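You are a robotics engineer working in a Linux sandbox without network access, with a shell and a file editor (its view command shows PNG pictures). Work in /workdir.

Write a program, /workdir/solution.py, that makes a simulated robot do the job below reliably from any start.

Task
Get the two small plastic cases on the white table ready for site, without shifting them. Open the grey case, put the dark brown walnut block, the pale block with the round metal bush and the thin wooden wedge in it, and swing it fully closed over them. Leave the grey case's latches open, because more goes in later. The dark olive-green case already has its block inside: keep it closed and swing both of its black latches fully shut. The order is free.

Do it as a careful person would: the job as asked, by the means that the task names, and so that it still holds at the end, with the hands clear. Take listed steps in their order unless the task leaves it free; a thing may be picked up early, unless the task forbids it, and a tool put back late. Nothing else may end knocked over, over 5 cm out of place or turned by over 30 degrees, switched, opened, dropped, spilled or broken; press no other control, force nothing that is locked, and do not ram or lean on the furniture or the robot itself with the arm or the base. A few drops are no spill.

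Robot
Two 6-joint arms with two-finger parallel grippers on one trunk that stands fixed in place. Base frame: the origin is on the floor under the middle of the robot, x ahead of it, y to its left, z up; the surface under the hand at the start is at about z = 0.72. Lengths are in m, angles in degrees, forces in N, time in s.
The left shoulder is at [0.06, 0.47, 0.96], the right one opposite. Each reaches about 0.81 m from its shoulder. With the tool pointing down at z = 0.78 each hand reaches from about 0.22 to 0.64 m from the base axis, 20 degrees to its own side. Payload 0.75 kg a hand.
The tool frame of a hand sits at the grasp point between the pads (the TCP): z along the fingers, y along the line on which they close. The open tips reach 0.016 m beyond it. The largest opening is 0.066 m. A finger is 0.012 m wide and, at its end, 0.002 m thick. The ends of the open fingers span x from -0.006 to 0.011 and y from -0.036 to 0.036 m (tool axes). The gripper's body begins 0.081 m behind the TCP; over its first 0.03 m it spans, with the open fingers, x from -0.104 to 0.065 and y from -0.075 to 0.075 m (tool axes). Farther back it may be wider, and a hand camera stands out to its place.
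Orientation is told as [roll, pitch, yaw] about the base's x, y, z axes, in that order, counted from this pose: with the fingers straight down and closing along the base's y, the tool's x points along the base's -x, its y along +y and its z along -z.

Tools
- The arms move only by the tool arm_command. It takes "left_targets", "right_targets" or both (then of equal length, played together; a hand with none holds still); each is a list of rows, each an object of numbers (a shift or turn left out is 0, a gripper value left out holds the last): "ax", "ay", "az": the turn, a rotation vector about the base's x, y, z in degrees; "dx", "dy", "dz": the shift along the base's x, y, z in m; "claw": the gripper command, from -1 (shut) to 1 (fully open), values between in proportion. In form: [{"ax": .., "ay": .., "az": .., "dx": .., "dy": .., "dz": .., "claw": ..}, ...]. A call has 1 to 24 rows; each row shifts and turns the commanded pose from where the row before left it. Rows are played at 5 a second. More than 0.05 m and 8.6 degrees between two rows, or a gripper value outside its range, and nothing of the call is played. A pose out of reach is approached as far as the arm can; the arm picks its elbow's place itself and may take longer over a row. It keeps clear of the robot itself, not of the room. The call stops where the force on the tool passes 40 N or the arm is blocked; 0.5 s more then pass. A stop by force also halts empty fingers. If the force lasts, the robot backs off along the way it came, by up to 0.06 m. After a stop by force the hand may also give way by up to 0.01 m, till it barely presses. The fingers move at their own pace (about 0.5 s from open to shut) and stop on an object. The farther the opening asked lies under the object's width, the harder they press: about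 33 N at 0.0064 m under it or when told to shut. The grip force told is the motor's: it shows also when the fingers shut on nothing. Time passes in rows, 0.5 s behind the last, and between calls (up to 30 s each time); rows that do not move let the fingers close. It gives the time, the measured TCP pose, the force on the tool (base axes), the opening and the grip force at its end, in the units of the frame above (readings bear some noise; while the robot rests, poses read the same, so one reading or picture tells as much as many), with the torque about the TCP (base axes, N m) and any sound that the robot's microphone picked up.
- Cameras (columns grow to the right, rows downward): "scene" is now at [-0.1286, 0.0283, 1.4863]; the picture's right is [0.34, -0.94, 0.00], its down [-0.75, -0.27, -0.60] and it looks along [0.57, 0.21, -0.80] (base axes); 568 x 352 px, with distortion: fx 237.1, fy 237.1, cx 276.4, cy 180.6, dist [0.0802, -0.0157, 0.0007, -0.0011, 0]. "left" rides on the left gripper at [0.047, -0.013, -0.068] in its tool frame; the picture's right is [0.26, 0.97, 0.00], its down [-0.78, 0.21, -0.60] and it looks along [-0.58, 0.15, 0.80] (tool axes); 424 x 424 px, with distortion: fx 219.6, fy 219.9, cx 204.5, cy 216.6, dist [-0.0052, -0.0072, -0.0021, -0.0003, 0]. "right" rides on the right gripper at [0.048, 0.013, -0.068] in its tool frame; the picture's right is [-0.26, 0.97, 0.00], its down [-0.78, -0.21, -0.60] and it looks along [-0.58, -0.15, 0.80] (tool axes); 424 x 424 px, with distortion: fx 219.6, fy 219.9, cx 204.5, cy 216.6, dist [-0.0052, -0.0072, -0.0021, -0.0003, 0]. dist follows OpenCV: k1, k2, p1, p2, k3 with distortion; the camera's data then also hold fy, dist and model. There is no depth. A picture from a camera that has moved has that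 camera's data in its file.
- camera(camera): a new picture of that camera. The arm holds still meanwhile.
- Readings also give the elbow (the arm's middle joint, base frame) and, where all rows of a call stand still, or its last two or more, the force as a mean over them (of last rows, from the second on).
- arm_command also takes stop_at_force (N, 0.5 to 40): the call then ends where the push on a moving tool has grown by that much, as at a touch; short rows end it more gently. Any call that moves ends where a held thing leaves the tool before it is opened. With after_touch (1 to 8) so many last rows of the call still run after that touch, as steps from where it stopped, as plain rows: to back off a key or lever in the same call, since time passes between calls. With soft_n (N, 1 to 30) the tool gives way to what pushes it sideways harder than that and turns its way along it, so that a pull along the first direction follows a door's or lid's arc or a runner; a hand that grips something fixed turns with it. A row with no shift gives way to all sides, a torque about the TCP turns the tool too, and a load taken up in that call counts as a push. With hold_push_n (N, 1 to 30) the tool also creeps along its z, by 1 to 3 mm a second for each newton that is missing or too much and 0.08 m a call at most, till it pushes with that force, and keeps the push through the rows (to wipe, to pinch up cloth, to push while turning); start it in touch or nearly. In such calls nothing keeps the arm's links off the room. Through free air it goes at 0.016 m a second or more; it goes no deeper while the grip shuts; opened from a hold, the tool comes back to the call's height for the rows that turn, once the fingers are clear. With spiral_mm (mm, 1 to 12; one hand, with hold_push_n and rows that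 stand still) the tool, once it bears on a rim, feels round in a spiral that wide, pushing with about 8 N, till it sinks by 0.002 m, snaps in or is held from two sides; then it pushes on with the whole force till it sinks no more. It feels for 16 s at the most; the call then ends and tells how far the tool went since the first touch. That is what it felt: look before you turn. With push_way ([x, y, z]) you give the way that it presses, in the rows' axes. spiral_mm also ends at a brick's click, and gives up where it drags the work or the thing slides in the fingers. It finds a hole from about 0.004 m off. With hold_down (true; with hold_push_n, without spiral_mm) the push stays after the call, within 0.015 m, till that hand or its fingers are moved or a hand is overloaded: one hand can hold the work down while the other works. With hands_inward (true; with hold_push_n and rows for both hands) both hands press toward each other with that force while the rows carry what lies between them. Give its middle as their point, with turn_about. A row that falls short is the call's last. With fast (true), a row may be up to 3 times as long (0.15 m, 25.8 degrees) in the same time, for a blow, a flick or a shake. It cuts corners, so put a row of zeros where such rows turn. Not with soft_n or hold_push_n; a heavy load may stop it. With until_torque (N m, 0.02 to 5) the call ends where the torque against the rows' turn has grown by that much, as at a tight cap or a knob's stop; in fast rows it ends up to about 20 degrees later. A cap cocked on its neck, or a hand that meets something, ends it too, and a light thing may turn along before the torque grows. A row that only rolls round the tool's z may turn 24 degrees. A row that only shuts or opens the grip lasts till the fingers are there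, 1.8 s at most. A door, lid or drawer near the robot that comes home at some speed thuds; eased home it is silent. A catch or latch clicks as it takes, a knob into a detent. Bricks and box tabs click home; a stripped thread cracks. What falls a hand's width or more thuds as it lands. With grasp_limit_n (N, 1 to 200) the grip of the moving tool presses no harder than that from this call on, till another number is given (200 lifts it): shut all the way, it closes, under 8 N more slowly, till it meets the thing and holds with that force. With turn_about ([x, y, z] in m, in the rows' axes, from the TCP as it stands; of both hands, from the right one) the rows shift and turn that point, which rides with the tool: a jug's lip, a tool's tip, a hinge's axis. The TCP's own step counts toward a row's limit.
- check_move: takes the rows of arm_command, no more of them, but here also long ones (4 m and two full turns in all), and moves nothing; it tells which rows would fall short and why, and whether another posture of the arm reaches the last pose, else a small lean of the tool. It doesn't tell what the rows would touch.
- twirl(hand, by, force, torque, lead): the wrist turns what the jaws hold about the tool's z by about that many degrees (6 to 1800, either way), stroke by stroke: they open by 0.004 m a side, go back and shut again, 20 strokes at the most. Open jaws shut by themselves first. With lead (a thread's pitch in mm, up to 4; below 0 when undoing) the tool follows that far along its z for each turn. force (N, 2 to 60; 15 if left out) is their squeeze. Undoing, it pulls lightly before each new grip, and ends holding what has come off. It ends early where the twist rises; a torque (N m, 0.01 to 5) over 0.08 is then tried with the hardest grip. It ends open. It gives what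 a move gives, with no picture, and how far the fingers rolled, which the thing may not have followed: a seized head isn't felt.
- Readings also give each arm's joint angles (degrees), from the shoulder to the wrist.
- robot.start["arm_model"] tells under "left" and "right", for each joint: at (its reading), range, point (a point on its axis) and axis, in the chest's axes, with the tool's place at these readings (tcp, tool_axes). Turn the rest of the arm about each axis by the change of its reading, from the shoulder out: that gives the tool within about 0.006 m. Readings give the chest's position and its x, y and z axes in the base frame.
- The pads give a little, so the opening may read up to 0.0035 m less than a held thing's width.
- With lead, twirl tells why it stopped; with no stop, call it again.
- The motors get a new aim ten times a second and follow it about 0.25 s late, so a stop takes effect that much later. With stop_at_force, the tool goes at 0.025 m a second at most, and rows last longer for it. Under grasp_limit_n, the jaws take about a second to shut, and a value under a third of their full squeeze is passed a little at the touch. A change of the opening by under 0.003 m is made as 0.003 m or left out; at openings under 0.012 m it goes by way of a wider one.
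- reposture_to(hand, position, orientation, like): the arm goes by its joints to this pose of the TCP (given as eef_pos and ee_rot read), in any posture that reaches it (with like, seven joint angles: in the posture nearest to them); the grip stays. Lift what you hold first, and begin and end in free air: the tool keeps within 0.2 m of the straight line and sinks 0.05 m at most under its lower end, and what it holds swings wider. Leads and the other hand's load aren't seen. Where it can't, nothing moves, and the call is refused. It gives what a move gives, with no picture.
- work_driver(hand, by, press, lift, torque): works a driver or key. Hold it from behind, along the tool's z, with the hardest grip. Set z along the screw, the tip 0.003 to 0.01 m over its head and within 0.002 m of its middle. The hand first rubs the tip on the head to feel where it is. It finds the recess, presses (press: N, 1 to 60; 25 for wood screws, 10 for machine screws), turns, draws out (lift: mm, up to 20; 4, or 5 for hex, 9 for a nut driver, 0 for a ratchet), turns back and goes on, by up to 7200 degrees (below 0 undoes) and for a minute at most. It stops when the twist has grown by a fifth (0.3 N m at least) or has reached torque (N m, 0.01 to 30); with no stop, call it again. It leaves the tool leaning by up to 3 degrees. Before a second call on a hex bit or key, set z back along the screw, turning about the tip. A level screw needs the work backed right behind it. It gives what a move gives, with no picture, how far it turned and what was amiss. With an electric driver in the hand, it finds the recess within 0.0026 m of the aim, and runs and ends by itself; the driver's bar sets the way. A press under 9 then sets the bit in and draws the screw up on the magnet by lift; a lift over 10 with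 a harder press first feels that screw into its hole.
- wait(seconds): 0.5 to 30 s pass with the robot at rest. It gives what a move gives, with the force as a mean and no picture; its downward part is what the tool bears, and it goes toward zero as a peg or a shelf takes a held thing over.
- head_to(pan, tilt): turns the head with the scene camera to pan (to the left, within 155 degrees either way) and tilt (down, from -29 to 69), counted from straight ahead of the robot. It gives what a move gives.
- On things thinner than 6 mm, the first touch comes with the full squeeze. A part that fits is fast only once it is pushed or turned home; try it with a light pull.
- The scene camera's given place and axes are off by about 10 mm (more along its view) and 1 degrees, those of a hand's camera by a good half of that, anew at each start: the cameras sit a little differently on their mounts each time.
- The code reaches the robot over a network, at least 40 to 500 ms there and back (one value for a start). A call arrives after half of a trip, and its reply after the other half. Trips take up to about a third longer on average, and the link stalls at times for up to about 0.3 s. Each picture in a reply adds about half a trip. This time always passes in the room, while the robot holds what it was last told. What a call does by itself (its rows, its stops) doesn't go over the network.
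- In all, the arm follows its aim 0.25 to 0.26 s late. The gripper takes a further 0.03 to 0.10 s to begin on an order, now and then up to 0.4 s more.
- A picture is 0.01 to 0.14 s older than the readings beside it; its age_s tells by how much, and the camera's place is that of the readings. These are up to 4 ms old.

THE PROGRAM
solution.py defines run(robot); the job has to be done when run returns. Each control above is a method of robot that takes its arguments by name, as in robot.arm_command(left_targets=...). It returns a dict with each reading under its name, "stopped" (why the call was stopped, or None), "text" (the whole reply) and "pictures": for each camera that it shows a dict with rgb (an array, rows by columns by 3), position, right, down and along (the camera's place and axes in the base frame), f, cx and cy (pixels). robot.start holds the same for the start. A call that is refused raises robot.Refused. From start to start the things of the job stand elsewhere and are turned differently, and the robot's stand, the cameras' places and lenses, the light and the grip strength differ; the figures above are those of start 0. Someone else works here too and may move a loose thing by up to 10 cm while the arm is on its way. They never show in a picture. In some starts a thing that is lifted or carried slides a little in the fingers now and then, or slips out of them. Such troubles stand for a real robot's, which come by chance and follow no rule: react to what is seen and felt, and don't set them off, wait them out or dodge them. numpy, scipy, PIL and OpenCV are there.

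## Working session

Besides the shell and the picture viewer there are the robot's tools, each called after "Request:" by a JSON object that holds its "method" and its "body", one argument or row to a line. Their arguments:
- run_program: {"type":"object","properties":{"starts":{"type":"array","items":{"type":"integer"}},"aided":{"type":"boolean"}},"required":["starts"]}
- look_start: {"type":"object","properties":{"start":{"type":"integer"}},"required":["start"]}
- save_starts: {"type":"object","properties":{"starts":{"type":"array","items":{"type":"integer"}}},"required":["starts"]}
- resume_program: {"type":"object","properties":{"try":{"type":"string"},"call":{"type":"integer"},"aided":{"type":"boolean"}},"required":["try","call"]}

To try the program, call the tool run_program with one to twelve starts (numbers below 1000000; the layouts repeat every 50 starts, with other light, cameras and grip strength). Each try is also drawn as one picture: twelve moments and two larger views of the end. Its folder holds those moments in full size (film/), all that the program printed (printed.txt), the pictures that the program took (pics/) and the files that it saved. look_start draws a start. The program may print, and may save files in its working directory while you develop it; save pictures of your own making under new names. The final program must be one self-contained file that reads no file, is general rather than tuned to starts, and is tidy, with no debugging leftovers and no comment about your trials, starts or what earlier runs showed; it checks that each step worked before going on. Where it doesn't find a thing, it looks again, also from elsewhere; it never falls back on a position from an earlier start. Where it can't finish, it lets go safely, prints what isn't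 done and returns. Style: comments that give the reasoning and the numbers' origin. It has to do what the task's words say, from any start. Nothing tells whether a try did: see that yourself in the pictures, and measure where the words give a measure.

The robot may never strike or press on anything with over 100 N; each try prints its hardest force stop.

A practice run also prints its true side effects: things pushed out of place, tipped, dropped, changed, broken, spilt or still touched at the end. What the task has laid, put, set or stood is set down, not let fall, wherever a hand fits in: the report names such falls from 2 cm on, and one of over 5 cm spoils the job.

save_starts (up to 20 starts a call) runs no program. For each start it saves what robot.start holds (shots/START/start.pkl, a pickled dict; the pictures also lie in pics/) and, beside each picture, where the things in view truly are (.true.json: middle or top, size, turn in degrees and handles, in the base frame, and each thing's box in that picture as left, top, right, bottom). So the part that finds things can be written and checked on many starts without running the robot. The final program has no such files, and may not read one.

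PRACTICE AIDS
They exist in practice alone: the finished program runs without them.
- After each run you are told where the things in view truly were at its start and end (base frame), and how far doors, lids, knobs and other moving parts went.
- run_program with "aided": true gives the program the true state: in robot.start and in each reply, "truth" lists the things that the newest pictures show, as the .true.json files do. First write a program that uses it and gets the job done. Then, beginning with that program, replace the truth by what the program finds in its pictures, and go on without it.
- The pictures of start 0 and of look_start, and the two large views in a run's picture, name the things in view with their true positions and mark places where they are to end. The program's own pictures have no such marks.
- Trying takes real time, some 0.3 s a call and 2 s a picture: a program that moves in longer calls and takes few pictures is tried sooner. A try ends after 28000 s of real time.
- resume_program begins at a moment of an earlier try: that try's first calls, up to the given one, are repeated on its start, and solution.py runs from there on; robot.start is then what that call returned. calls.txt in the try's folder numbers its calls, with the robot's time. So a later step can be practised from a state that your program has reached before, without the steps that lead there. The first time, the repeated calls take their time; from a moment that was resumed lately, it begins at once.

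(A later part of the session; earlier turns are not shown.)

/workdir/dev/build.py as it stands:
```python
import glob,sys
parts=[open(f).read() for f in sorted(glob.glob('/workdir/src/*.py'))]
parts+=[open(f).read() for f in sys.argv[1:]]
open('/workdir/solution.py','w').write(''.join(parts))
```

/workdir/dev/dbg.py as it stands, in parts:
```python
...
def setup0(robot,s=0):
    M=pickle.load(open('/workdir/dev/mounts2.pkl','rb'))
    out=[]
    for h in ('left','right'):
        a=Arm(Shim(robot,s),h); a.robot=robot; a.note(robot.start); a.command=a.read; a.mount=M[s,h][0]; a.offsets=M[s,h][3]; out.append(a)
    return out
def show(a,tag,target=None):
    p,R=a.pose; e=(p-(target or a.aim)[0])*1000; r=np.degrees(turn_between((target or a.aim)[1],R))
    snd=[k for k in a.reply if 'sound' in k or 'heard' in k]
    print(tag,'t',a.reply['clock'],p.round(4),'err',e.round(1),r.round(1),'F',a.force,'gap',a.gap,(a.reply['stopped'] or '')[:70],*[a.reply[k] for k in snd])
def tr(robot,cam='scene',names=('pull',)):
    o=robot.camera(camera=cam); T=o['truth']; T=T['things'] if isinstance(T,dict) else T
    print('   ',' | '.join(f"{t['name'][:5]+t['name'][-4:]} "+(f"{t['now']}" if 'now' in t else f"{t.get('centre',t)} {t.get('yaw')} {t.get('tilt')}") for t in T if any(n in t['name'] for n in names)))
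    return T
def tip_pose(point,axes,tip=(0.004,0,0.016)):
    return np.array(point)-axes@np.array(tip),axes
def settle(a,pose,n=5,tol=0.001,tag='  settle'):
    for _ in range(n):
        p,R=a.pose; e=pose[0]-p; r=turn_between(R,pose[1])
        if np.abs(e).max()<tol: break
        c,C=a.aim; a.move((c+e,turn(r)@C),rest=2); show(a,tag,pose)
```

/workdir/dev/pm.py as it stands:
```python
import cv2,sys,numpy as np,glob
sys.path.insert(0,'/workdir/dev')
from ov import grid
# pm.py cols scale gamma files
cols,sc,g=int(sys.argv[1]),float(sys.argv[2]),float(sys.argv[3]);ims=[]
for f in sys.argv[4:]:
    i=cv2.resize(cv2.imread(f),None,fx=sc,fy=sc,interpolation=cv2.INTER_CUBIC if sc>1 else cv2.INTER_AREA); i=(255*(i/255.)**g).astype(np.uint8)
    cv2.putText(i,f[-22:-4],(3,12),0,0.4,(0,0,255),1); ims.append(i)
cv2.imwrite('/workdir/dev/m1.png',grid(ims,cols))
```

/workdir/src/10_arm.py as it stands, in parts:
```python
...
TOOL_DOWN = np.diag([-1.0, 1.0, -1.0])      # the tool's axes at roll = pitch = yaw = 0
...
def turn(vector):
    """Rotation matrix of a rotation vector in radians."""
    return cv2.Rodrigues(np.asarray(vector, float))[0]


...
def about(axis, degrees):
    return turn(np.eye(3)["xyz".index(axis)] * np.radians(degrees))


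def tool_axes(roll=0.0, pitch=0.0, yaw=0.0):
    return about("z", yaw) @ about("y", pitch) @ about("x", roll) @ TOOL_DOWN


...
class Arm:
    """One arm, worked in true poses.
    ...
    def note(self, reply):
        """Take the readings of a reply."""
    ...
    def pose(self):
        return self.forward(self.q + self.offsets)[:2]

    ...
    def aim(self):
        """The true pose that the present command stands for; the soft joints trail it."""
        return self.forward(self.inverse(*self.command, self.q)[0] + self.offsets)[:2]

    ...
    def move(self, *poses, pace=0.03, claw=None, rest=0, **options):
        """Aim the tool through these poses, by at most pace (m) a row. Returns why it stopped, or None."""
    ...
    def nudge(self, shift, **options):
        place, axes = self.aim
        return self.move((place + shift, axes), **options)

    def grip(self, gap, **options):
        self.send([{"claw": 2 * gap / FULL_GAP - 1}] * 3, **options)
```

View /workdir/dev/m1.png

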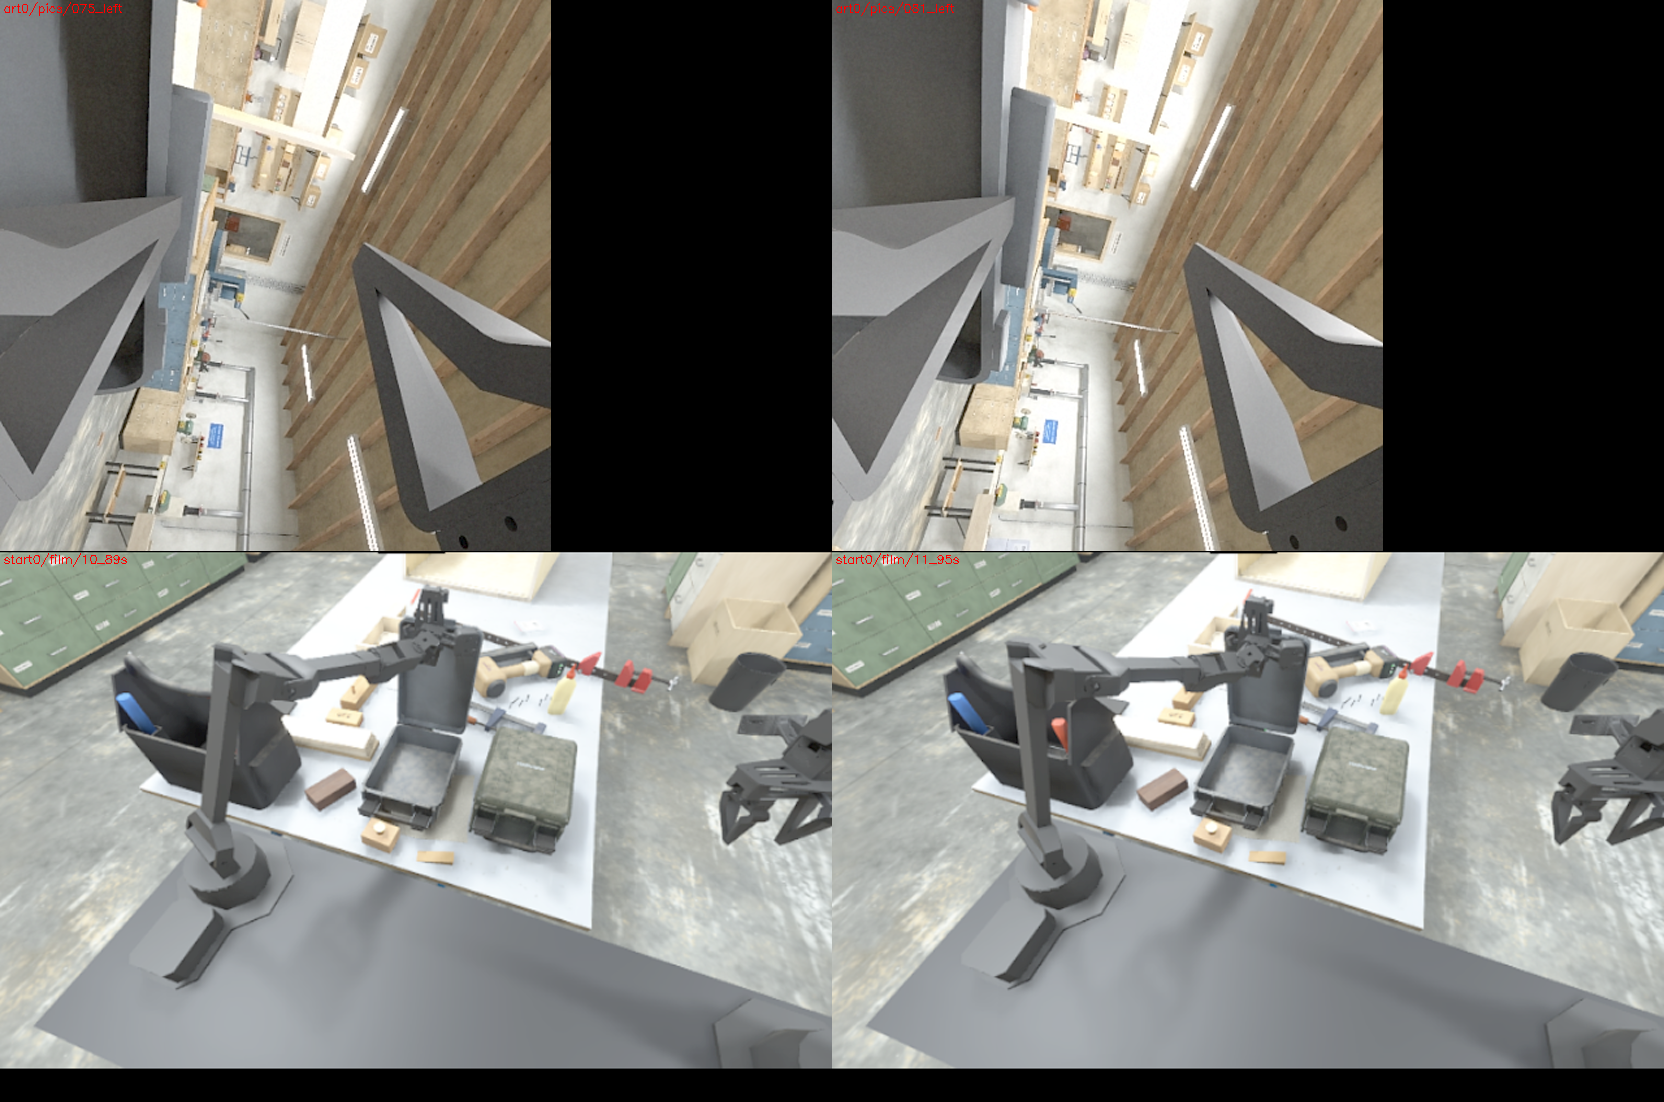

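```bash
cd /workdir; cat runs/010_start0/calls.txt | tr '\n' ';'; cat > dev/e1.py <<'E'
def run(robot):
    L,R=setup0(robot); tr(robot,names=('pull jig case lid',))
    L.nudge([0,0,0.035],pace=0.006,rest=2); show(L,'up'); tr(robot,names=('pull jig case lid',))
    for k in range(3):
        L.note(robot.wait(seconds=3)); show(L,'wait'); tr(robot,names=('pull jig case lid','batt'))
    tr(robot)
E
python3 dev/build.py dev/dbg.py dev/e1.py
```

```text
1 2.4 s arm_command;2 6.2 s arm_command;3 8.5 s arm_command;4 9.7 s arm_command;5 10.9 s arm_command;6 12.1 s arm_command;7 12.3 s camera;8 14.2 s arm_command;9 15.8 s arm_command;10 17.6 s arm_command;11 19.4 s arm_command;12 19.6 s camera;13 22.4 s arm_command;14 25.0 s arm_command;15 25.1 s camera;16 27.8 s arm_command;17 30.2 s arm_command;18 32.9 s arm_command;19 33.0 s camera;20 35.7 s arm_command;21 35.8 s camera;22 37.5 s arm_command;23 39.9 s arm_command;24 40.1 s camera;25 42.8 s arm_command;26 42.9 s camera;27 44.6 s arm_command;28 46.2 s arm_command;29 46.3 s camera;30 49.0 s arm_command;31 49.1 s camera;32 50.8 s arm_command;33 52.5 s arm_command;34 52.6 s camera;35 55.3 s arm_command;36 55.5 s camera;37 57.1 s arm_command;38 58.8 s arm_command;39 58.9 s camera;40 61.6 s arm_command;41 61.7 s camera;42 63.4 s arm_command;43 65.0 s arm_command;44 65.2 s camera;45 67.8 s arm_command;46 68.0 s camera;47 69.7 s arm_command;48 69.8 s camera;49 70.0 s camera;
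```

Request:
{"method": "resume_program", "body": {
  "try": "010_start0",
  "call": 47,
  "aided": true
}}

```text
start 0: the program ran to its end; ended at 84 s after 10 calls; force stops 0; side effects: jig case lid was changed; picture: runs/012_start0/film.png
truly, at the start (base frame, m): rough walnut block middle [0.409, 0.458, 0.74], turned -28.0 degrees; bushed block middle [0.309, 0.268, 0.741], turned 85.0 degrees; left latch middle [0.374, 0.03, 0.804], turned to 70.0 degrees (shut 0.0, open 70.0); right latch middle [0.374, -0.111, 0.804], turned to 70.0 degrees (shut 0.0, open 70.0); oak wedge middle [0.303, 0.121, 0.729], turned 101.0 degrees; left latch middle [0.364, 0.324, 0.765], turned to 70.0 degrees (shut 0.0, open 70.0); brass bush middle [0.308, 0.268, 0.765], slid to 0.0 (shut 0.0, open 0.016); pull jig case lid middle [0.537, 0.255, 0.815], turned to -0.0 degrees (shut 0.0, open 105.0); hinge jig case lid middle [0.548, -0.04, 0.854], turned to -0.0 degrees (shut 0.0, open 105.0); right latch middle [0.365, 0.183, 0.765], turned to 70.0 degrees (shut 0.0, open 70.0); pull jig case middle [0.519, 0.255, 0.757], turned -90.0 degrees; shop rag middle [0.468, 0.201, 0.721], its own corners [[0.613, 0.09, 0.721], [0.572, 0.345, 0.721], [0.332, 0.31, 0.721], [0.373, 0.054, 0.721]], 100% lying open; hinge jig case middle [0.529, -0.04, 0.776], turned -90.0 degrees; nut driver middle [0.335, 0.629, 0.853], turned 90.0 degrees; battery pack middle [0.712, 0.31, 0.758], turned 90.0 degrees
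truly, at the end (base frame, m): rough walnut block middle [0.409, 0.458, 0.74], turned -28.0 degrees; pull jig case inside top [0.54, 0.255, 0.726], turned -90.0 degrees; bushed block middle [0.309, 0.268, 0.741], turned 85.0 degrees; left latch middle [0.374, 0.03, 0.804], turned to 70.0 degrees (shut 0.0, open 70.0); right latch middle [0.374, -0.111, 0.804], turned to 70.0 degrees (shut 0.0, open 70.0); oak wedge middle [0.303, 0.121, 0.729], turned 101.0 degrees; pull jig case lid middle [0.703, 0.257, 0.938], turned to 89.0 degrees (shut 0.0, open 105.0); battery pack middle [0.712, 0.31, 0.758], turned 90.0 degrees; pull jig case middle [0.519, 0.255, 0.758], turned -90.0 degrees; hinge jig case lid middle [0.548, -0.04, 0.854], turned to -0.0 degrees (shut 0.0, open 105.0); cordless driver middle [0.837, 0.325, 0.752], turned 90.0 degrees; clamp screw middle [0.849, 0.171, 0.733], turned to 0.0 degrees (shut 0.0, open 3600.0)
truly, parts that move: left latch turns from 0 (shut) to 70 (open) degrees: 70 at the start, 70 to 70 on the way, 70 at the end; right latch turns from 0 (shut) to 70 (open) degrees: 70 at the start, 70 to 70 on the way, 70 at the end; left latch turns from 0 (shut) to 70 (open) degrees: 70 at the start, 70 to 70 on the way, 70 at the end; brass bush slides from 0 (shut) to 16 (open) mm: 0 at the start, 0 to 0 on the way, 0 at the end; pull jig case lid turns from 0 (shut) to 105 (open) degrees: -0 at the start, -0 to 89 on the way, 89 at the end; hinge jig case lid turns from 0 (shut) to 105 (open) degrees: -0 at the start, -0 to -0 on the way, -0 at the end; right latch turns from 0 (shut) to 70 (open) degrees: 70 at the start, 70 to 70 on the way, 70 at the end; left latch turns from 0 (shut) to 70 (open) degrees: 70 at the start, 70 to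 70 on the way, 70 at the end
    pull  lid 88.2
up t 72.1 [0.6768 0.25   1.1256] err [  6.   -0.7 -25. ] [0.9 2.3 0.1] F [-5.1  1.3 -6. ] gap 0.066 
    pull  lid 89.0
wait t 75.9 [0.6769 0.2499 1.1272] err [  6.1  -0.8 -23.4] [0.8 2.1 0. ] F [-2.5  0.4 -3.9] gap 0.066 
    pull  lid 89.0 | battepack [0.712, 0.31, 0.758] 90.0 87
wait t 79.7 [0.6768 0.2503 1.1284] err [  6.   -0.4 -22.2] [0.8 2.  0. ] F [-0.5 -0.7 -2.4] gap 0.066 
    pull  lid 89.0 | battepack [0.712, 0.31, 0.758] 90.0 87
wait t 83.5 [0.6768 0.2504 1.1294] err [  6.   -0.3 -21.2] [0.7 1.9 0. ] F [ 0.8 -0.4 -3.4] gap 0.066 
    pull  lid 89.0 | battepack [0.712, 0.31, 0.758] 90.0 87
    pull side {'name': 'pull jig case inside', 'top': [0.54, 0.255, 0.726], 'size': [0.186, 0.256], 'yaw': -90.0} -90.0 None | pull  lid 89.0 | pull case [0.519, 0.255, 0.758] -90.0 0
```

```bash
cd /workdir; cat > dev/e1.py <<'E'
def run(robot):
    L,R=setup0(robot); tr(robot,names=('pull jig case lid',))
    L.nudge([-0.008,0,0.04],pace=0.006,rest=2); show(L,'up'); tr(robot,names=('pull jig case lid',))
    for k in range(2):
        L.note(robot.wait(seconds=3)); show(L,'wait'); tr(robot,names=('pull jig case lid','batt'))
E
python3 dev/build.py dev/dbg.py dev/e1.py
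```

```text
(no output)
```

Request:
{"method": "resume_program", "body": {
  "try": "010_start0",
  "call": 33,
  "aided": true
}}

```text
start 0: the program ran to its end; ended at 63 s after 7 calls; force stops 0; side effects: jig case lid was changed; picture: runs/013_start0/film.png
truly, at the start (base frame, m): rough walnut block middle [0.409, 0.458, 0.74], turned -28.0 degrees; bushed block middle [0.309, 0.268, 0.741], turned 85.0 degrees; left latch middle [0.374, 0.03, 0.804], turned to 70.0 degrees (shut 0.0, open 70.0); right latch middle [0.374, -0.111, 0.804], turned to 70.0 degrees (shut 0.0, open 70.0); oak wedge middle [0.303, 0.121, 0.729], turned 101.0 degrees; left latch middle [0.364, 0.324, 0.765], turned to 70.0 degrees (shut 0.0, open 70.0); brass bush middle [0.308, 0.268, 0.765], slid to 0.0 (shut 0.0, open 0.016); pull jig case lid middle [0.537, 0.255, 0.815], turned to -0.0 degrees (shut 0.0, open 105.0); hinge jig case lid middle [0.548, -0.04, 0.854], turned to -0.0 degrees (shut 0.0, open 105.0); right latch middle [0.365, 0.183, 0.765], turned to 70.0 degrees (shut 0.0, open 70.0); pull jig case middle [0.519, 0.255, 0.757], turned -90.0 degrees; shop rag middle [0.468, 0.201, 0.721], its own corners [[0.613, 0.09, 0.721], [0.572, 0.345, 0.721], [0.332, 0.31, 0.721], [0.373, 0.054, 0.721]], 100% lying open; hinge jig case middle [0.529, -0.04, 0.776], turned -90.0 degrees; nut driver middle [0.335, 0.629, 0.853], turned 90.0 degrees; battery pack middle [0.712, 0.31, 0.758], turned 90.0 degrees
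truly, at the end (base frame, m): rough walnut block middle [0.409, 0.458, 0.74], turned -28.0 degrees; pull jig case inside top [0.54, 0.255, 0.726], turned -90.0 degrees; bushed block middle [0.309, 0.268, 0.741], turned 85.0 degrees; left latch middle [0.374, 0.03, 0.804], turned to 70.0 degrees (shut 0.0, open 70.0); right latch middle [0.374, -0.111, 0.804], turned to 70.0 degrees (shut 0.0, open 70.0); oak wedge middle [0.303, 0.121, 0.729], turned 101.0 degrees; pull jig case lid middle [0.676, 0.256, 0.94], turned to 78.6 degrees (shut 0.0, open 105.0); battery pack middle [0.712, 0.31, 0.758], turned 90.0 degrees; pull jig case middle [0.519, 0.255, 0.758], turned -90.0 degrees; hinge jig case lid middle [0.548, -0.04, 0.854], turned to -0.0 degrees (shut 0.0, open 105.0); shop rag middle [0.468, 0.201, 0.721], its own corners [[0.614, 0.09, 0.721], [0.572, 0.345, 0.721], [0.332, 0.31, 0.721], [0.373, 0.054, 0.721]], 100% lying open; right latch middle [0.365, 0.183, 0.767], turned to 70.0 degrees (shut 0.0, open 70.0); left latch middle [0.364, 0.324, 0.766], turned to 70.0 degrees (shut 0.0, open 70.0); cordless driver middle [0.837, 0.325, 0.752], turned 90.0 degrees; cordless driver trigger middle [0.85, 0.331, 0.751], slid to -0.0 (shut 0.0, open 0.008)
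truly, parts that move: left latch turns from 0 (shut) to 70 (open) degrees: 70 at the start, 70 to 70 on the way, 70 at the end; right latch turns from 0 (shut) to 70 (open) degrees: 70 at the start, 70 to 70 on the way, 70 at the end; left latch turns from 0 (shut) to 70 (open) degrees: 70 at the start, 70 to 70 on the way, 70 at the end; brass bush slides from 0 (shut) to 16 (open) mm: 0 at the start, 0 to 0 on the way, 0 at the end; pull jig case lid turns from 0 (shut) to 105 (open) degrees: -0 at the start, -0 to 78.6 on the way, 78.6 at the end; hinge jig case lid turns from 0 (shut) to 105 (open) degrees: -0 at the start, -0 to -0 on the way, -0 at the end; right latch turns from 0 (shut) to 70 (open) degrees: 70 at the start, 70 to 70 on the way, 70 at the end; right latch turns from 0 (shut) to 70 (open) degrees: 70 at the start, 70 to 70 on the way, 70 at the end
    pull  lid 78.0
up t 55.1 [0.6227 0.25   1.1254] err [  9.4  -0.3 -24.9] [1.3 2.5 0.4] F [ 2.  -1.3 -9. ] gap 0.066 
    pull  lid 78.6
wait t 59.0 [0.6225 0.2494 1.1279] err [  9.2  -0.9 -22.5] [1.  2.3 0.3] F [ 4.5 -2.9 -5.8] gap 0.066 
    pull  lid 78.6 | battepack [0.712, 0.31, 0.758] 90.0 87
wait t 62.8 [0.6222 0.2495 1.1296] err [  8.8  -0.8 -20.8] [1.  2.1 0.3] F [ 5.3 -3.7 -4.2] gap 0.066 
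    pull  lid 78.6 | battepack [0.712, 0.31, 0.758] 90.0 87
```

```bash
cd /workdir; cat > dev/e1.py <<'E'
def run(robot):
    L,R=setup0(robot)
    LID=('pull jig case lid',)
    H=np.array([0.683,0.2545,0.795])
    def ori(e): return about('y',-90-e)@about('z',-90)@TOOL_DOWN
    A=ori(0); sg=-np.sign(A[2,1])
    th=78.6
    L.nudge([-0.04,0,0.0]); L.grip(0.04)
    def pinch(a): return H+about('y',a)@[-0.2835,0,0.006]-A@[0.004,0,0.0],A
    g=pinch(th); h=(g[0]+[-0.045,0,0],A)
    L.move(h,pace=0.01,rest=2); settle(L,h); L.nudge([0.045,0,0],pace=0.008,rest=2); show(L,'in',g); tr(robot,'left',LID)
    trim=L.aim[0]-g[0]
    L.grip(0,grasp_limit_n=4); show(L,'grip',g); print(L.reply['left_grasp_force']); tr(robot,'left',LID)
    for a in (70,62,55):
        L.move(*[(pinch(b)[0]+trim,A) for b in np.linspace(th,a,4)[1:]],pace=0.008); th=a; show(L,f'p{a}',pinch(a)); trim=trim-0.8*(L.pose[0]-pinch(a)[0]); tr(robot)
    L.grip(0.066,grasp_limit_n=200); show(L,'open'); tr(robot,'left',LID)
    T=np.array([0.004,0.033*sg,0.0155])
    def down(a,d):
        M=ori(np.interp(a,[0,10,50],[-35,-35,0]))
        return tip_pose(H+about('y',a)@[-0.280,0,0.0]+M[:,2]*d,M,T)
    th=50
    for a,d in ((48,0.018),(40,0.018),(30,0.018),(20,0.018),(10,0.016),(6,0.012)):
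        L.move(*[(down(b,d)[0]+trim,down(b,d)[1]) for b in np.linspace(th,a,4)[1:]],pace=0.008); th=a; show(L,f'd{a}',down(a,d)); trim=trim-0.8*(L.pose[0]-down(a,d)[0]); tr(robot)
    for a,q in ((5,(-0.2855,0,0.002)),(2,(-0.2855,0,0.002)),(0,(-0.286,0,-0.003))):
        g=tip_pose(H+about('y',a)@q,ori(-35),T); L.move((g[0]+trim,g[1]),pace=0.003); show(L,f'e{a}',g); trim=trim-0.8*(L.pose[0]-g[0]); tr(robot)
    L.nudge([-0.02,0,0],pace=0.004); show(L,'out'); tr(robot)
    L.nudge([0,0,0.1]); L.move((np.array([0.33,0.33,1.02]),tool_axes(0,0,0)))
    # latches
    OL=('hinge jig','latch')
    A=tool_axes(0,-45,0); B=(-0.001,0,0.016)
    for y in (-0.111,0.03):
        P=np.array([0.402,y,0.7955])
        def lat(a,out=0.005): return tip_pose(P+about('y',-a)@[-out,0,0.040],A,B)
        g=lat(70,0.024); h=(g[0]+[-0.03,0,0.005],A)
        R.move((h[0]+[-0.01,0,0.12],A),claw=-1); R.move(h,pace=0.02); R.move(g,pace=0.008,rest=2); show(R,'under'); 
        trim=R.aim[0]-R.pose[0]; al=90
        for a in (60,45,30,20,10,5,0,-4):
            R.move(*[(lat(b)[0]+trim,A) for b in np.linspace(al,a,4)[1:]],pace=0.004); al=a; show(R,f'l{a}',lat(a))
            if a>10: trim=trim-0.8*(R.pose[0]-lat(a)[0])
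            T_=robot.camera(camera='scene')['truth']; T_=T_['things'] if isinstance(T_,dict) else T_
            print('     ',[(t['pivot'][1],t['now']) for t in T_ if 'latch' in t['name'] and t['pivot'][2]>0.78],[(t['centre'],t['yaw']) for t in T_ if t['name']=='hinge jig case'])
        R.nudge([-0.03,0,0.0],pace=0.01); R.nudge([0,0,0.08])
    R.move((np.array([0.30,-0.04,0.97]),tool_axes(0,-5,10)),claw=1,rest=3); tr(robot,'right',OL)
    R.move((np.array([0.33,-0.12,1.02]),tool_axes(0,-45,80)),rest=3)
    for yaw in (0,-90,-45):
        L.move((np.array([0.36,0.10,0.98]),tool_axes(0,0,yaw)),rest=4); robot.camera(camera='right'); print('L',yaw,L.pose[0].tolist(),L.pose[1].tolist())
E
python3 dev/build.py dev/dbg.py dev/e1.py; tail -3 runs/013_start0/calls.txt
```

```text
38 59.1 s camera
39 62.8 s wait
40 62.9 s camera
```

Request:
{"method": "resume_program", "body": {
  "try": "013_start0",
  "call": 39,
  "aided": true
}}

```text
start 0: the program ran to its end; ended at 175 s after 93 calls; force stops 0; side effects: none; picture: runs/014_start0/film.png
truly, at the start (base frame, m): rough walnut block middle [0.409, 0.458, 0.74], turned -28.0 degrees; bushed block middle [0.309, 0.268, 0.741], turned 85.0 degrees; left latch middle [0.374, 0.03, 0.804], turned to 70.0 degrees (shut 0.0, open 70.0); right latch middle [0.374, -0.111, 0.804], turned to 70.0 degrees (shut 0.0, open 70.0); oak wedge middle [0.303, 0.121, 0.729], turned 101.0 degrees; left latch middle [0.364, 0.324, 0.765], turned to 70.0 degrees (shut 0.0, open 70.0); brass bush middle [0.308, 0.268, 0.765], slid to 0.0 (shut 0.0, open 0.016); pull jig case lid middle [0.537, 0.255, 0.815], turned to -0.0 degrees (shut 0.0, open 105.0); hinge jig case lid middle [0.548, -0.04, 0.854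], turned to -0.0 degrees (shut 0.0, open 105.0); right latch middle [0.365, 0.183, 0.765], turned to 70.0 degrees (shut 0.0, open 70.0); pull jig case middle [0.519, 0.255, 0.757], turned -90.0 degrees; shop rag middle [0.468, 0.201, 0.721], its own corners [[0.613, 0.09, 0.721], [0.572, 0.345, 0.721], [0.332, 0.31, 0.721], [0.373, 0.054, 0.721]], 100% lying open; hinge jig case middle [0.529, -0.04, 0.776], turned -90.0 degrees; nut driver middle [0.335, 0.629, 0.853], turned 90.0 degrees; battery pack middle [0.712, 0.31, 0.758], turned 90.0 degrees
truly, at the end (base frame, m): rough walnut block middle [0.409, 0.458, 0.74], turned -28.0 degrees; bushed block middle [0.309, 0.268, 0.741], turned 85.0 degrees; left latch middle [0.407, 0.034, 0.825], turned to 0.0 degrees (shut 0.0, open 70.0); right latch middle [0.406, -0.107, 0.824], turned to 0.0 degrees (shut 0.0, open 70.0); oak wedge middle [0.303, 0.121, 0.729], turned 101.0 degrees; right latch middle [0.359, 0.184, 0.765], turned to 70.0 degrees (shut 0.0, open 70.0); brass bush middle [0.308, 0.268, 0.765], slid to 0.0 (shut 0.0, open 0.016); hinge jig case lid middle [0.554, -0.038, 0.854], turned to -0.0 degrees (shut 0.0, open 105.0); pull jig case lid middle [0.532, 0.254, 0.815], turned to -0.0 degrees (shut 0.0, open 105.0); shop rag middle [0.468, 0.201, 0.721], its own corners [[0.613, 0.09, 0.721], [0.572, 0.345, 0.721], [0.332, 0.31, 0.721], [0.374, 0.054, 0.721]], 100% lying open; left latch middle [0.359, 0.324, 0.765], turned to 70.0 degrees (shut 0.0, open 70.0); hinge jig case middle [0.535, -0.037, 0.776], turned -90.0 degrees; pull jig case middle [0.514, 0.254, 0.757], turned -90.0 degrees
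truly, parts that move: left latch turns from 0 (shut) to 70 (open) degrees: 70 at the start, 70 to 70 on the way, 70 at the end; right latch turns from 0 (shut) to 70 (open) degrees: 70 at the start, 70 to 70 on the way, 70 at the end; left latch turns from 0 (shut) to 70 (open) degrees: 70 at the start, 70 to 70 on the way, 70 at the end; brass bush slides from 0 (shut) to 16 (open) mm: 0 at the start, 0 to 0 on the way, 0 at the end; pull jig case lid turns from 0 (shut) to 105 (open) degrees: -0 at the start, -0 to 78.6 on the way, -0 at the end; hinge jig case lid turns from 0 (shut) to 105 (open) degrees: -0 at the start, -0 to -0 on the way, -0 at the end; right latch turns from 0 (shut) to 70 (open) degrees: 70 at the start, 70 to 70 on the way, 70 at the end; right latch turns from 0 (shut) to 70 (open) degrees: 70 at the start, 70 to 70 on the way, 70 at the end
)] [([0.535, -0.037, 0.776], -90.0)]
l-4 t 133.6 [ 0.3864 -0.1101  0.8501] err [-1.4  0.9  3.7] [-2.1  0.1  0.4] F [-4.6 -3.7 -5. ] gap 0.0 
      [(0.034, 70.0)] [([0.535, -0.037, 0.777], -90.0)]
under t 141.8 [0.3423 0.0234 0.7957] err [-1.9 -6.6 -1.5] [-0.7 -0.5  0. ] F [ -5.2 -14.2   4.2] gap 0.0 
l60 t 144.0 [0.3487 0.031  0.8088] err [ -4.1   1.  -13. ] [-1.7 -0.3  0.7] F [-4.3 -9.  -2.3] gap 0.0 
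      [(0.034, 62.7), (-0.107, 0.0)] [([0.535, -0.037, 0.777], -90.0)]
l45 t 146.0 [0.3522 0.0312 0.817 ] err [ -6.    1.2 -13.9] [-2.6  0.1  1. ] F [-4.6 -1.3 -6.7] gap 0.0 
      [(-0.106, 0.0)] [([0.535, -0.037, 0.776], -90.0)]
l30 t 148.0 [0.3713 0.0269 0.833 ] err [ 5.6 -3.1 -5.3] [-3.   0.1  0.6] F [-1.   0.3 -8.6] gap 0.0 
      [(-0.107, 0.0)] [([0.536, -0.037, 0.777], -90.0)]
l20 t 149.7 [0.3734 0.0293 0.8417] err [ 1.8 -0.7 -0.3] [-2.9  0.2  0.5] F [ 0.4 -1.  -7.5] gap 0.0 
      [(-0.107, 0.0)] [([0.536, -0.037, 0.776], -90.0)]
l10 t 151.1 [0.3782 0.0303 0.8467] err [0.1 0.3 2. ] [-2.6  0.1  0.5] F [-0.8 -2.5 -6.7] gap 0.0 
      [(-0.107, 0.0)] [([0.535, -0.037, 0.776], -90.0)]
l5 t 152.5 [0.3823 0.0317 0.8512] err [0.8 1.7 5.7] [-2.3 -0.1  0.5] F [-1.   1.4 -4.7] gap 0.0  click
      [(-0.107, 0.0)] [([0.535, -0.037, 0.776], -90.0)]
l0 t 153.9 [0.385  0.0317 0.8531] err [0.1 1.7 7. ] [-2.2 -0.1  0.5] F [-1.8 -6.2 -4.9] gap 0.0 
      [(-0.107, 0.0)] [([0.535, -0.037, 0.776], -90.0)]
l-4 t 155.3 [0.3857 0.0342 0.8561] err [-2.1  4.2  9.7] [-1.9 -0.1  0.7] F [-5.1 -9.1 -3.1] gap 0.0 
      [(-0.107, 0.0)] [([0.536, -0.037, 0.777], -90.0)]
    left atch 0.0 | rightatch 0.0 | left atch 70.0 | hinge lid -0.0 | rightatch 70.0 | hingecase [0.535, -0.037, 0.776] -90.0 0
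L 0 [0.352300479239102, 0.10351871970602422, 1.000624020502619] [[-0.9998081716258855, -0.01260779988176872, -0.014988773540379755], [-0.013438174289413584, 0.9983033805486494, 0.056654883786883034], [0.014249049858529404, 0.05684543752386075, -0.9982813034465037]]
L -90 [0.35273944622773923, 0.10091406880226483, 0.986174120798124] [[-0.01708410689292236, 0.9997686066130362, 0.013071592202159601], [0.9990855704443898, 0.016557041847643526, 0.039419377152151235], [0.03919382886985347, 0.013733084004830845, -0.9991372509231335]]
L -45 [0.3525492613346154, 0.10227574096446762, 0.9956434698629062] [[-0.7156970480648533, 0.6982619108533882, 0.014423565531093982], [0.6979417028079928, 0.714306887578594, 0.051410600456144546], [0.025595211910325953, 0.046861222873038615, -0.9985734379193698]]
```

```bash
cd /workdir; sed -e "s/pull side {[^}]*} [-0-9.]* None | //" runs/014_start0/printed.txt | head -75 | cut -c1-170; python3 dev/pm.py 2 1.8 0.55 $(ls runs/014_start0/pics/*right.png | tail -4)
```

```text
  settle t 68.7 [0.5867 0.2493 1.073 ] err [-1.2 -1.2 -1.1] [ 0.  -0.1 -0.3] F [ 1.3 -0.9  6. ] gap 0.04 
  settle t 69.9 [0.5877 0.251  1.0715] err [-0.2  0.5 -2.6] [ 0.   0.1 -0. ] F [-3.   2.8  3. ] gap 0.04 
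  settle t 71.2 [0.5878 0.2516 1.0709] err [-0.   1.1 -3.2] [0.3 0.3 0.1] F [-8.9  3.9 -0.6] gap 0.04 
  settle t 72.4 [0.5885 0.2511 1.0716] err [ 0.7  0.6 -2.5] [0.4 0.5 0.1] F [-7.4  4.8 -2. ] gap 0.04 
  settle t 73.6 [0.5886 0.2511 1.072 ] err [ 0.8  0.6 -2.1] [-0.2  0.4  0.1] F [-2.7  3.5  0.9] gap 0.04 
in t 75.9 [0.6311 0.2496 1.0776] err [-1.7 -0.9  3.5] [-0.6 -0.6  0. ] F [-11.3   4.8   1. ] gap 0.04 
    pull  lid 78.6
grip t 78.9 [0.6322 0.2489 1.0787] err [-0.6 -1.6  4.6] [-0.  -0.5 -0.2] F [-4.8  2.4  2.4] gap 0.0185 
3.7
    pull  lid 78.6
p70 t 81.4 [0.5933 0.2482 1.0688] err [ 1.6 -2.3  5.4] [-0.1 -2.   0. ] F [ 8.9 -7.3  0.9] gap 0.0195 
    pull  lid 70.6 | pull case [0.52, 0.255, 0.758] -90.0 1
p62 t 84.1 [0.5545 0.248  1.0525] err [-0.7 -2.5  4.4] [-0.1 -2.2 -0.4] F [ 7.2 -7.3  4.4] gap 0.0205 
    pull  lid 62.1 | pull case [0.52, 0.255, 0.758] -90.0 1
p55 t 86.7 [0.5248 0.2522 1.03  ] err [-0.5  1.7 -0.7] [-0.4 -2.  -0.4] F [ 3.8 -3.9  5. ] gap 0.0179 
    pull  lid 53.0 | pull case [0.52, 0.255, 0.758] -90.0 0
open t 88.3 [0.5247 0.2539 1.0283] err [-6.1  1.8 19.4] [-0.8 -1.6  0.1] F [-0.9  0.3  1.4] gap 0.0658 
    pull  lid 48.4
d48 t 90.1 [0.5003 0.2525 1.0228] err [  1.1   2.  -13.2] [ 0.2 -0.8  0.3] F [ 9.7 -8.8 -8.2] gap 0.0658 
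    pull  lid 43.2 | pull case [0.519, 0.255, 0.758] -90.0 0
d40 t 92.1 [0.477  0.2524 1.0056] err [ 1.   1.9 -1.6] [ 0.4 -0.8  0.3] F [ 9.6 -9.5 -9.8] gap 0.0658 
    pull  lid 39.0 | pull case [0.514, 0.255, 0.757] -90.0 0
d30 t 94.3 [0.4525 0.251  0.9703] err [-0.3  0.5  4.6] [ 0.  -1.1  0.7] F [ 5.8 -5.  -4.3] gap 0.0658 
    pull  lid 30.4 | pull case [0.514, 0.254, 0.757] -90.0 0
d20 t 97.0 [0.4354 0.2498 0.9322] err [-1.4 -0.7 12.9] [-1.  -2.4  0.6] F [ 0.3 -0.4  4.3] gap 0.0658 
    pull  lid 21.8 | pull case [0.514, 0.254, 0.758] -90.0 0
d10 t 99.9 [0.4227 0.251  0.8696] err [-3.9  0.5 -0.8] [-0.5 -2.   0.7] F [-7.   5.3  4.1] gap 0.0658 
    pull  lid 9.0 | pull case [0.514, 0.254, 0.758] -90.0 0
d6 t 101.3 [0.4213 0.2498 0.8541] err [ 0.7 -0.7  0.8] [-0.7 -1.7  0.9] F [1.1 1.2 5.6] gap 0.0658 
    pull  lid 5.9 | pull case [0.514, 0.254, 0.758] -90.0 0
e5 t 103.3 [0.4041 0.2523 0.846 ] err [ -0.9   1.8 -11.8] [ 0.4 -0.8  0.8] F [  8.8  -8.8 -12.7] gap 0.0658 
    pull  lid 2.4 | pull case [0.514, 0.254, 0.758] -90.0 0
e2 t 104.6 [0.4041 0.2512 0.8472] err [0.1 0.7 4.4] [-0.  -1.2  0.9] F [ 2.8 -1.8 -1.5] gap 0.0658 
    pull  lid 2.7 | pull case [0.514, 0.254, 0.758] -90.0 0
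e0 t 106.8 [0.4032 0.2498 0.8333] err [-0.1 -0.7  5.4] [-0.4 -1.8  0.9] F [-2.9  3.4  6.6] gap 0.0658 
    pull  lid -0.0 | pull case [0.514, 0.254, 0.757] -90.0 0
out t 108.8 [0.384  0.249  0.8271] err [-8.   3.1 16.6] [ 0.  -1.1  0.8] F [ 6.6 -6.3 -7.9] gap 0.0655 
    pull  lid -0.0 | pull case [0.514, 0.254, 0.757] -90.0 0
under t 120.4 [ 0.3412 -0.1168  0.7976] err [-2.9 -5.8  0.3] [-0.5 -0.6  0. ] F [-4.2 -9.6  5.9] gap 0.0 
l60 t 122.6 [ 0.3487 -0.1123  0.8049] err [ -4.2  -1.3 -16.9] [-2.5  0.4  0.5] F [-3.7 -2.5 -9. ] gap 0.0 
      [(0.034, 70.0), (-0.107, 62.8)] [([0.535, -0.037, 0.776], -90.0)]
l45 t 124.8 [ 0.3591 -0.1119  0.828 ] err [ 0.9 -0.9 -2.9] [-2.4  0.4  0.4] F [-0.9 -0.4 -9.7] gap 0.0 
      [(0.034, 70.0)] [([0.535, -0.037, 0.777], -90.0)]
l30 t 126.5 [ 0.3662 -0.1108  0.8373] err [ 0.5  0.2 -0.9] [-2.3  0.4  0.5] F [-0.7 -0.9 -8.6] gap 0.0 
      [(0.034, 70.0)] [([0.535, -0.037, 0.777], -90.0)]
l20 t 127.9 [ 0.3721 -0.1118  0.8414] err [ 0.5 -0.8 -0.6] [-2.4  0.2  0.4] F [-0.3 -0.6 -8.9] gap 0.0 
      [(0.034, 70.0)] [([0.535, -0.037, 0.777], -90.0)]
l10 t 129.3 [ 0.3787 -0.1113  0.8453] err [ 0.6 -0.3  0.7] [-2.5  0.1  0.3] F [-0.8 -0.2 -7.8] gap 0.0  click
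      [(0.034, 70.0)] [([0.535, -0.037, 0.776], -90.0)]
l5 t 130.7 [ 0.3819 -0.1111  0.8473] err [ 0.4 -0.1  1.8] [-2.3  0.1  0.2] F [-2.   0.  -7.2] gap 0.0 
      [(0.034, 70.0)] [([0.535, -0.037, 0.776], -90.0)]
l0 t 132.2 [ 0.386  -0.1106  0.8495] err [1.  0.4 3.4] [-2.1  0.   0.3] F [-2.8 -1.3 -5.1] gap 0.0 
      [(0.034, 70.0)] [([0.535, -0.037, 0.776], -90.0)]
l-4 t 133.6 [ 0.3864 -0.1101  0.8501] err [-1.4  0.9  3.7] [-2.1  0.1  0.4] F [-4.6 -3.7 -5. ] gap 0.0 
      [(0.034, 70.0)] [([0.535, -0.037, 0.777], -90.0)]
under t 141.8 [0.3423 0.0234 0.7957] err [-1.9 -6.6 -1.5] [-0.7 -0.5  0. ] F [ -5.2 -14.2   4.2] gap 0.0 
l60 t 144.0 [0.3487 0.031  0.8088] err [ -4.1   1.  -13. ] [-1.7 -0.3  0.7] F [-4.3 -9.  -2.3] gap 0.0 
      [(0.034, 62.7), (-0.107, 0.0)] [([0.535, -0.037, 0.777], -90.0)]
l45 t 146.0 [0.3522 0.0312 0.817 ] err [ -6.    1.2 -13.9] [-2.6  0.1  1. ] F [-4.6 -1.3 -6.7] gap 0.0 
      [(-0.106, 0.0)] [([0.535, -0.037, 0.776], -90.0)]
l30 t 148.0 [0.3713 0.0269 0.833 ] err [ 5.6 -3.1 -5.3] [-3.   0.1  0.6] F [-1.   0.3 -8.6] gap 0.0 
      [(-0.107, 0.0)] [([0.536, -0.037, 0.777], -90.0)]
l20 t 149.7 [0.3734 0.0293 0.8417] err [ 1.8 -0.7 -0.3] [-2.9  0.2  0.5] F [ 0.4 -1.  -7.5] gap 0.0 
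      [(-0.107, 0.0)] [([0.536, -0.037, 0.776], -90.0)]
l10 t 151.1 [0.3782 0.0303 0.8467] err [0.1 0.3 2. ] [-2.6  0.1  0.5] F [-0.8 -2.5 -6.7] gap 0.0 
      [(-0.107, 0.0)] [([0.535, -0.037, 0.776], -90.0)]
l5 t 152.5 [0.3823 0.0317 0.8512] err [0.8 1.7 5.7] [-2.3 -0.1  0.5] F [-1.   1.4 -4.7] gap 0.0  click
      [(-0.107, 0.0)] [([0.535, -0.037, 0.776], -90.0)]
l0 t 153.9 [0.385  0.0317 0.8531] err [0.1 1.7 7. ] [-2.2 -0.1  0.5] F [-1.8 -6.2 -4.9] gap 0.0 
      [(-0.107, 0.0)] [([0.535, -0.037, 0.776], -90.0)]
l-4 t 155.3 [0.3857 0.0342 0.8561] err [-2.1  4.2  9.7] [-1.9 -0.1  0.7] F [-5.1 -9.1 -3.1] gap 0.0 
      [(-0.107, 0.0)] [([0.536, -0.037, 0.777], -90.0)]
    left atch 0.0 | rightatch 0.0 | left atch 70.0 | hinge lid -0.0 | rightatch 70.0 | hingecase [0.535, -0.037, 0.776] -90.0 0
L 0 [0.352300479239102, 0.10351871970602422, 1.000624020502619] [[-0.9998081716258855, -0.01260779988176872, -0.014988773540379755], [-0.013438174289413584, 0.99830338054
L -90 [0.35273944622773923, 0.10091406880226483, 0.986174120798124] [[-0.01708410689292236, 0.9997686066130362, 0.013071592202159601], [0.9990855704443898, 0.016557041847
```

View /workdir/dev/m1.png

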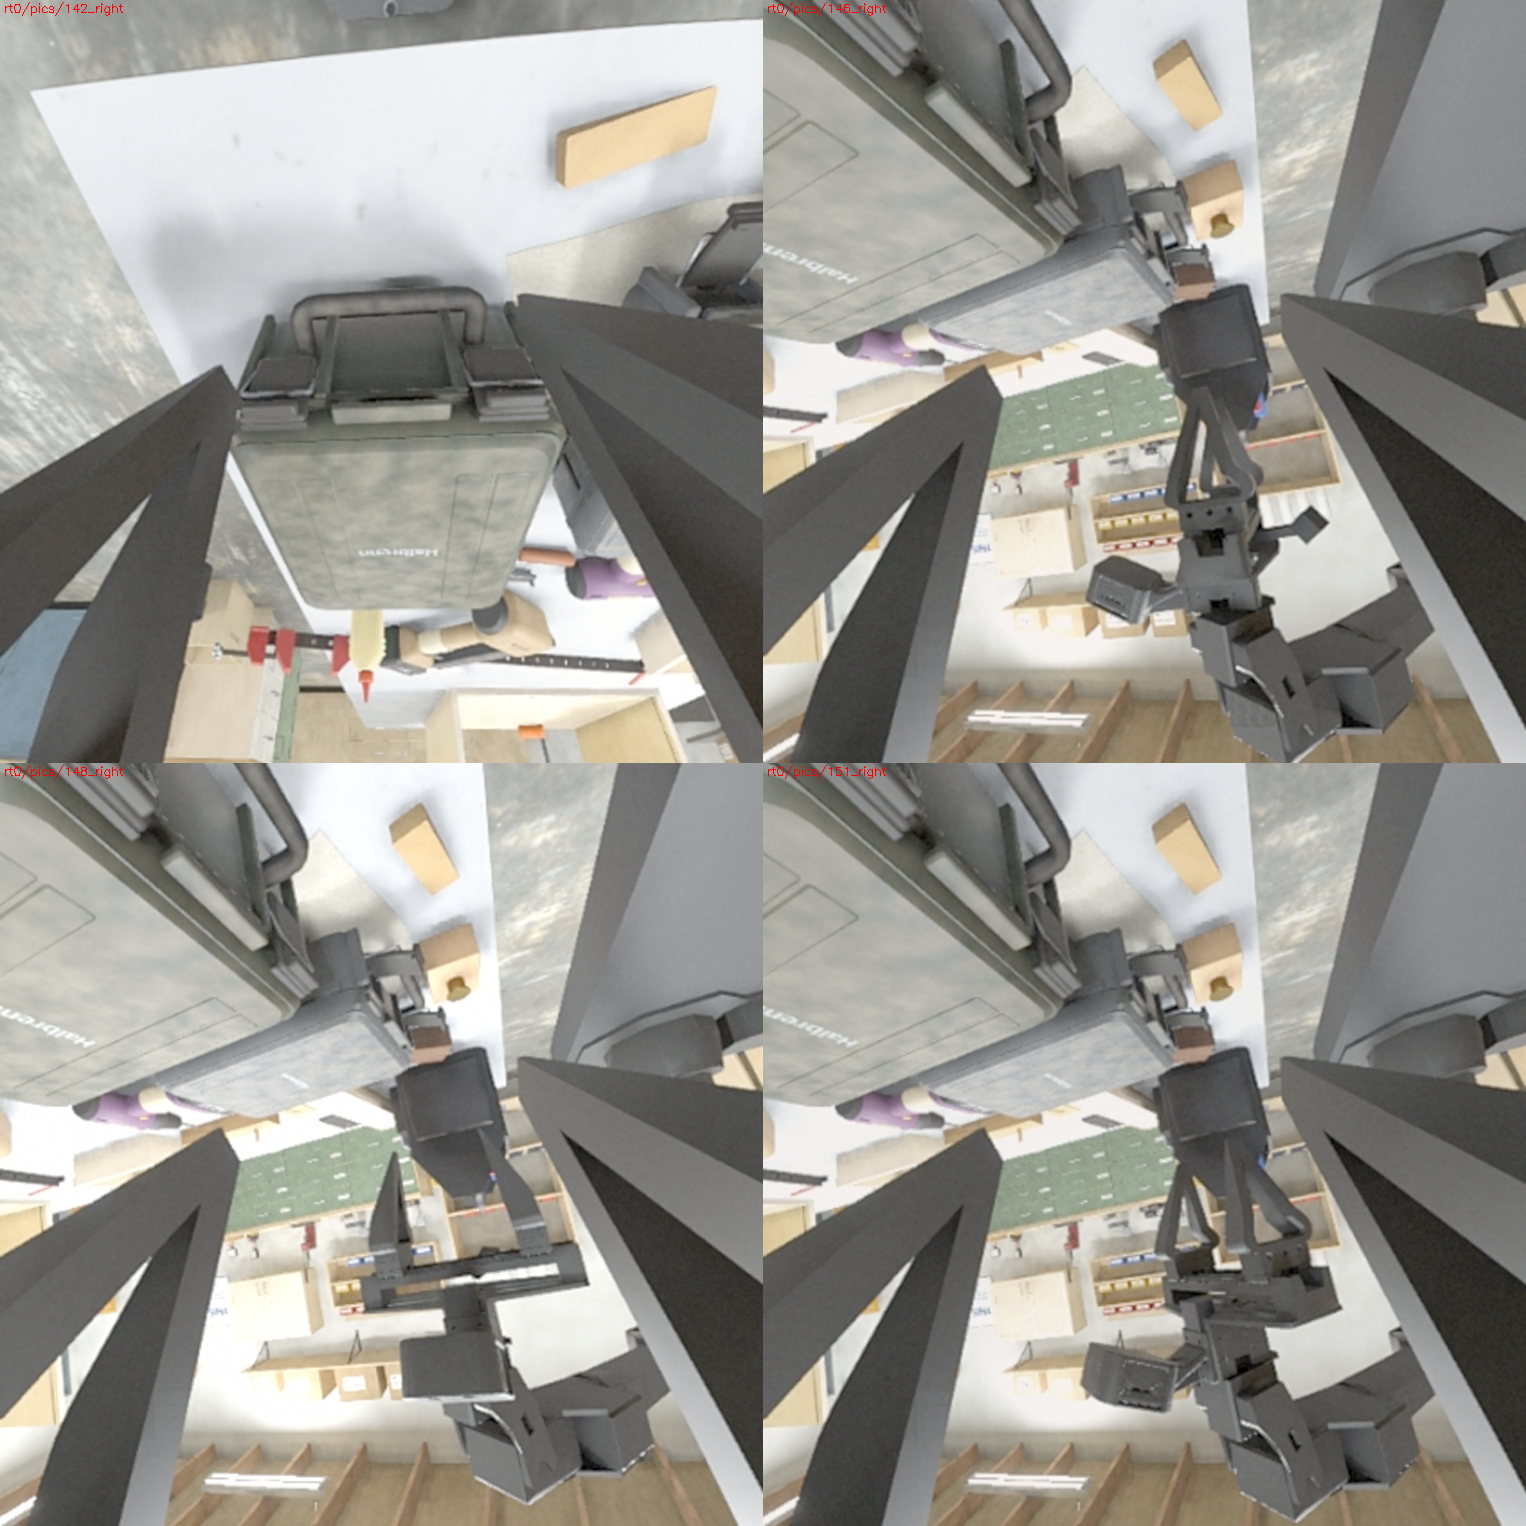

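```bash
cd /workdir; cat > dev/e1.py <<'E'
def run(robot):
    L=Arm(robot,'left');R=Arm(robot,'right')
    R.move((np.array([0.30,-0.32,1.05]),tool_axes(0,10,20)))
    rng=np.random.default_rng(1); log=[]
    def mv(p,A,**k):
        a=L.command; L.move((p,A),**k); log.append((a,L.command,L.q.copy(),L.force,k))
    for big in range(9):
        p=rng.uniform([0.32,0.15,0.96],[0.52,0.38,1.0]); r=rng.uniform([-15,-35,-100],[15,10,80]); A=tool_axes(*r)
        mv(p,A)
        for k in range(8):
            d=rng.normal(size=3)*rng.choice([0.003,0.008,0.02]); d[2]=np.clip(p[2]+d[2],0.94,1.05)-p[2]
            if k%4==0: d=np.array([0,0,-0.02]) if p[2]>0.96 else np.array([0,0,0.02])
            p=p+d
            if k%4==3: A=turn(rng.normal(size=3)*0.05)@A
            mv(p,A,pace=0.01,rest=int(rng.choice([0,2])))
    pickle.dump((robot.start,log),open('log.pkl','wb'))
E
python3 dev/build.py dev/dbg.py dev/e1.py
```

```text
(no output)
```

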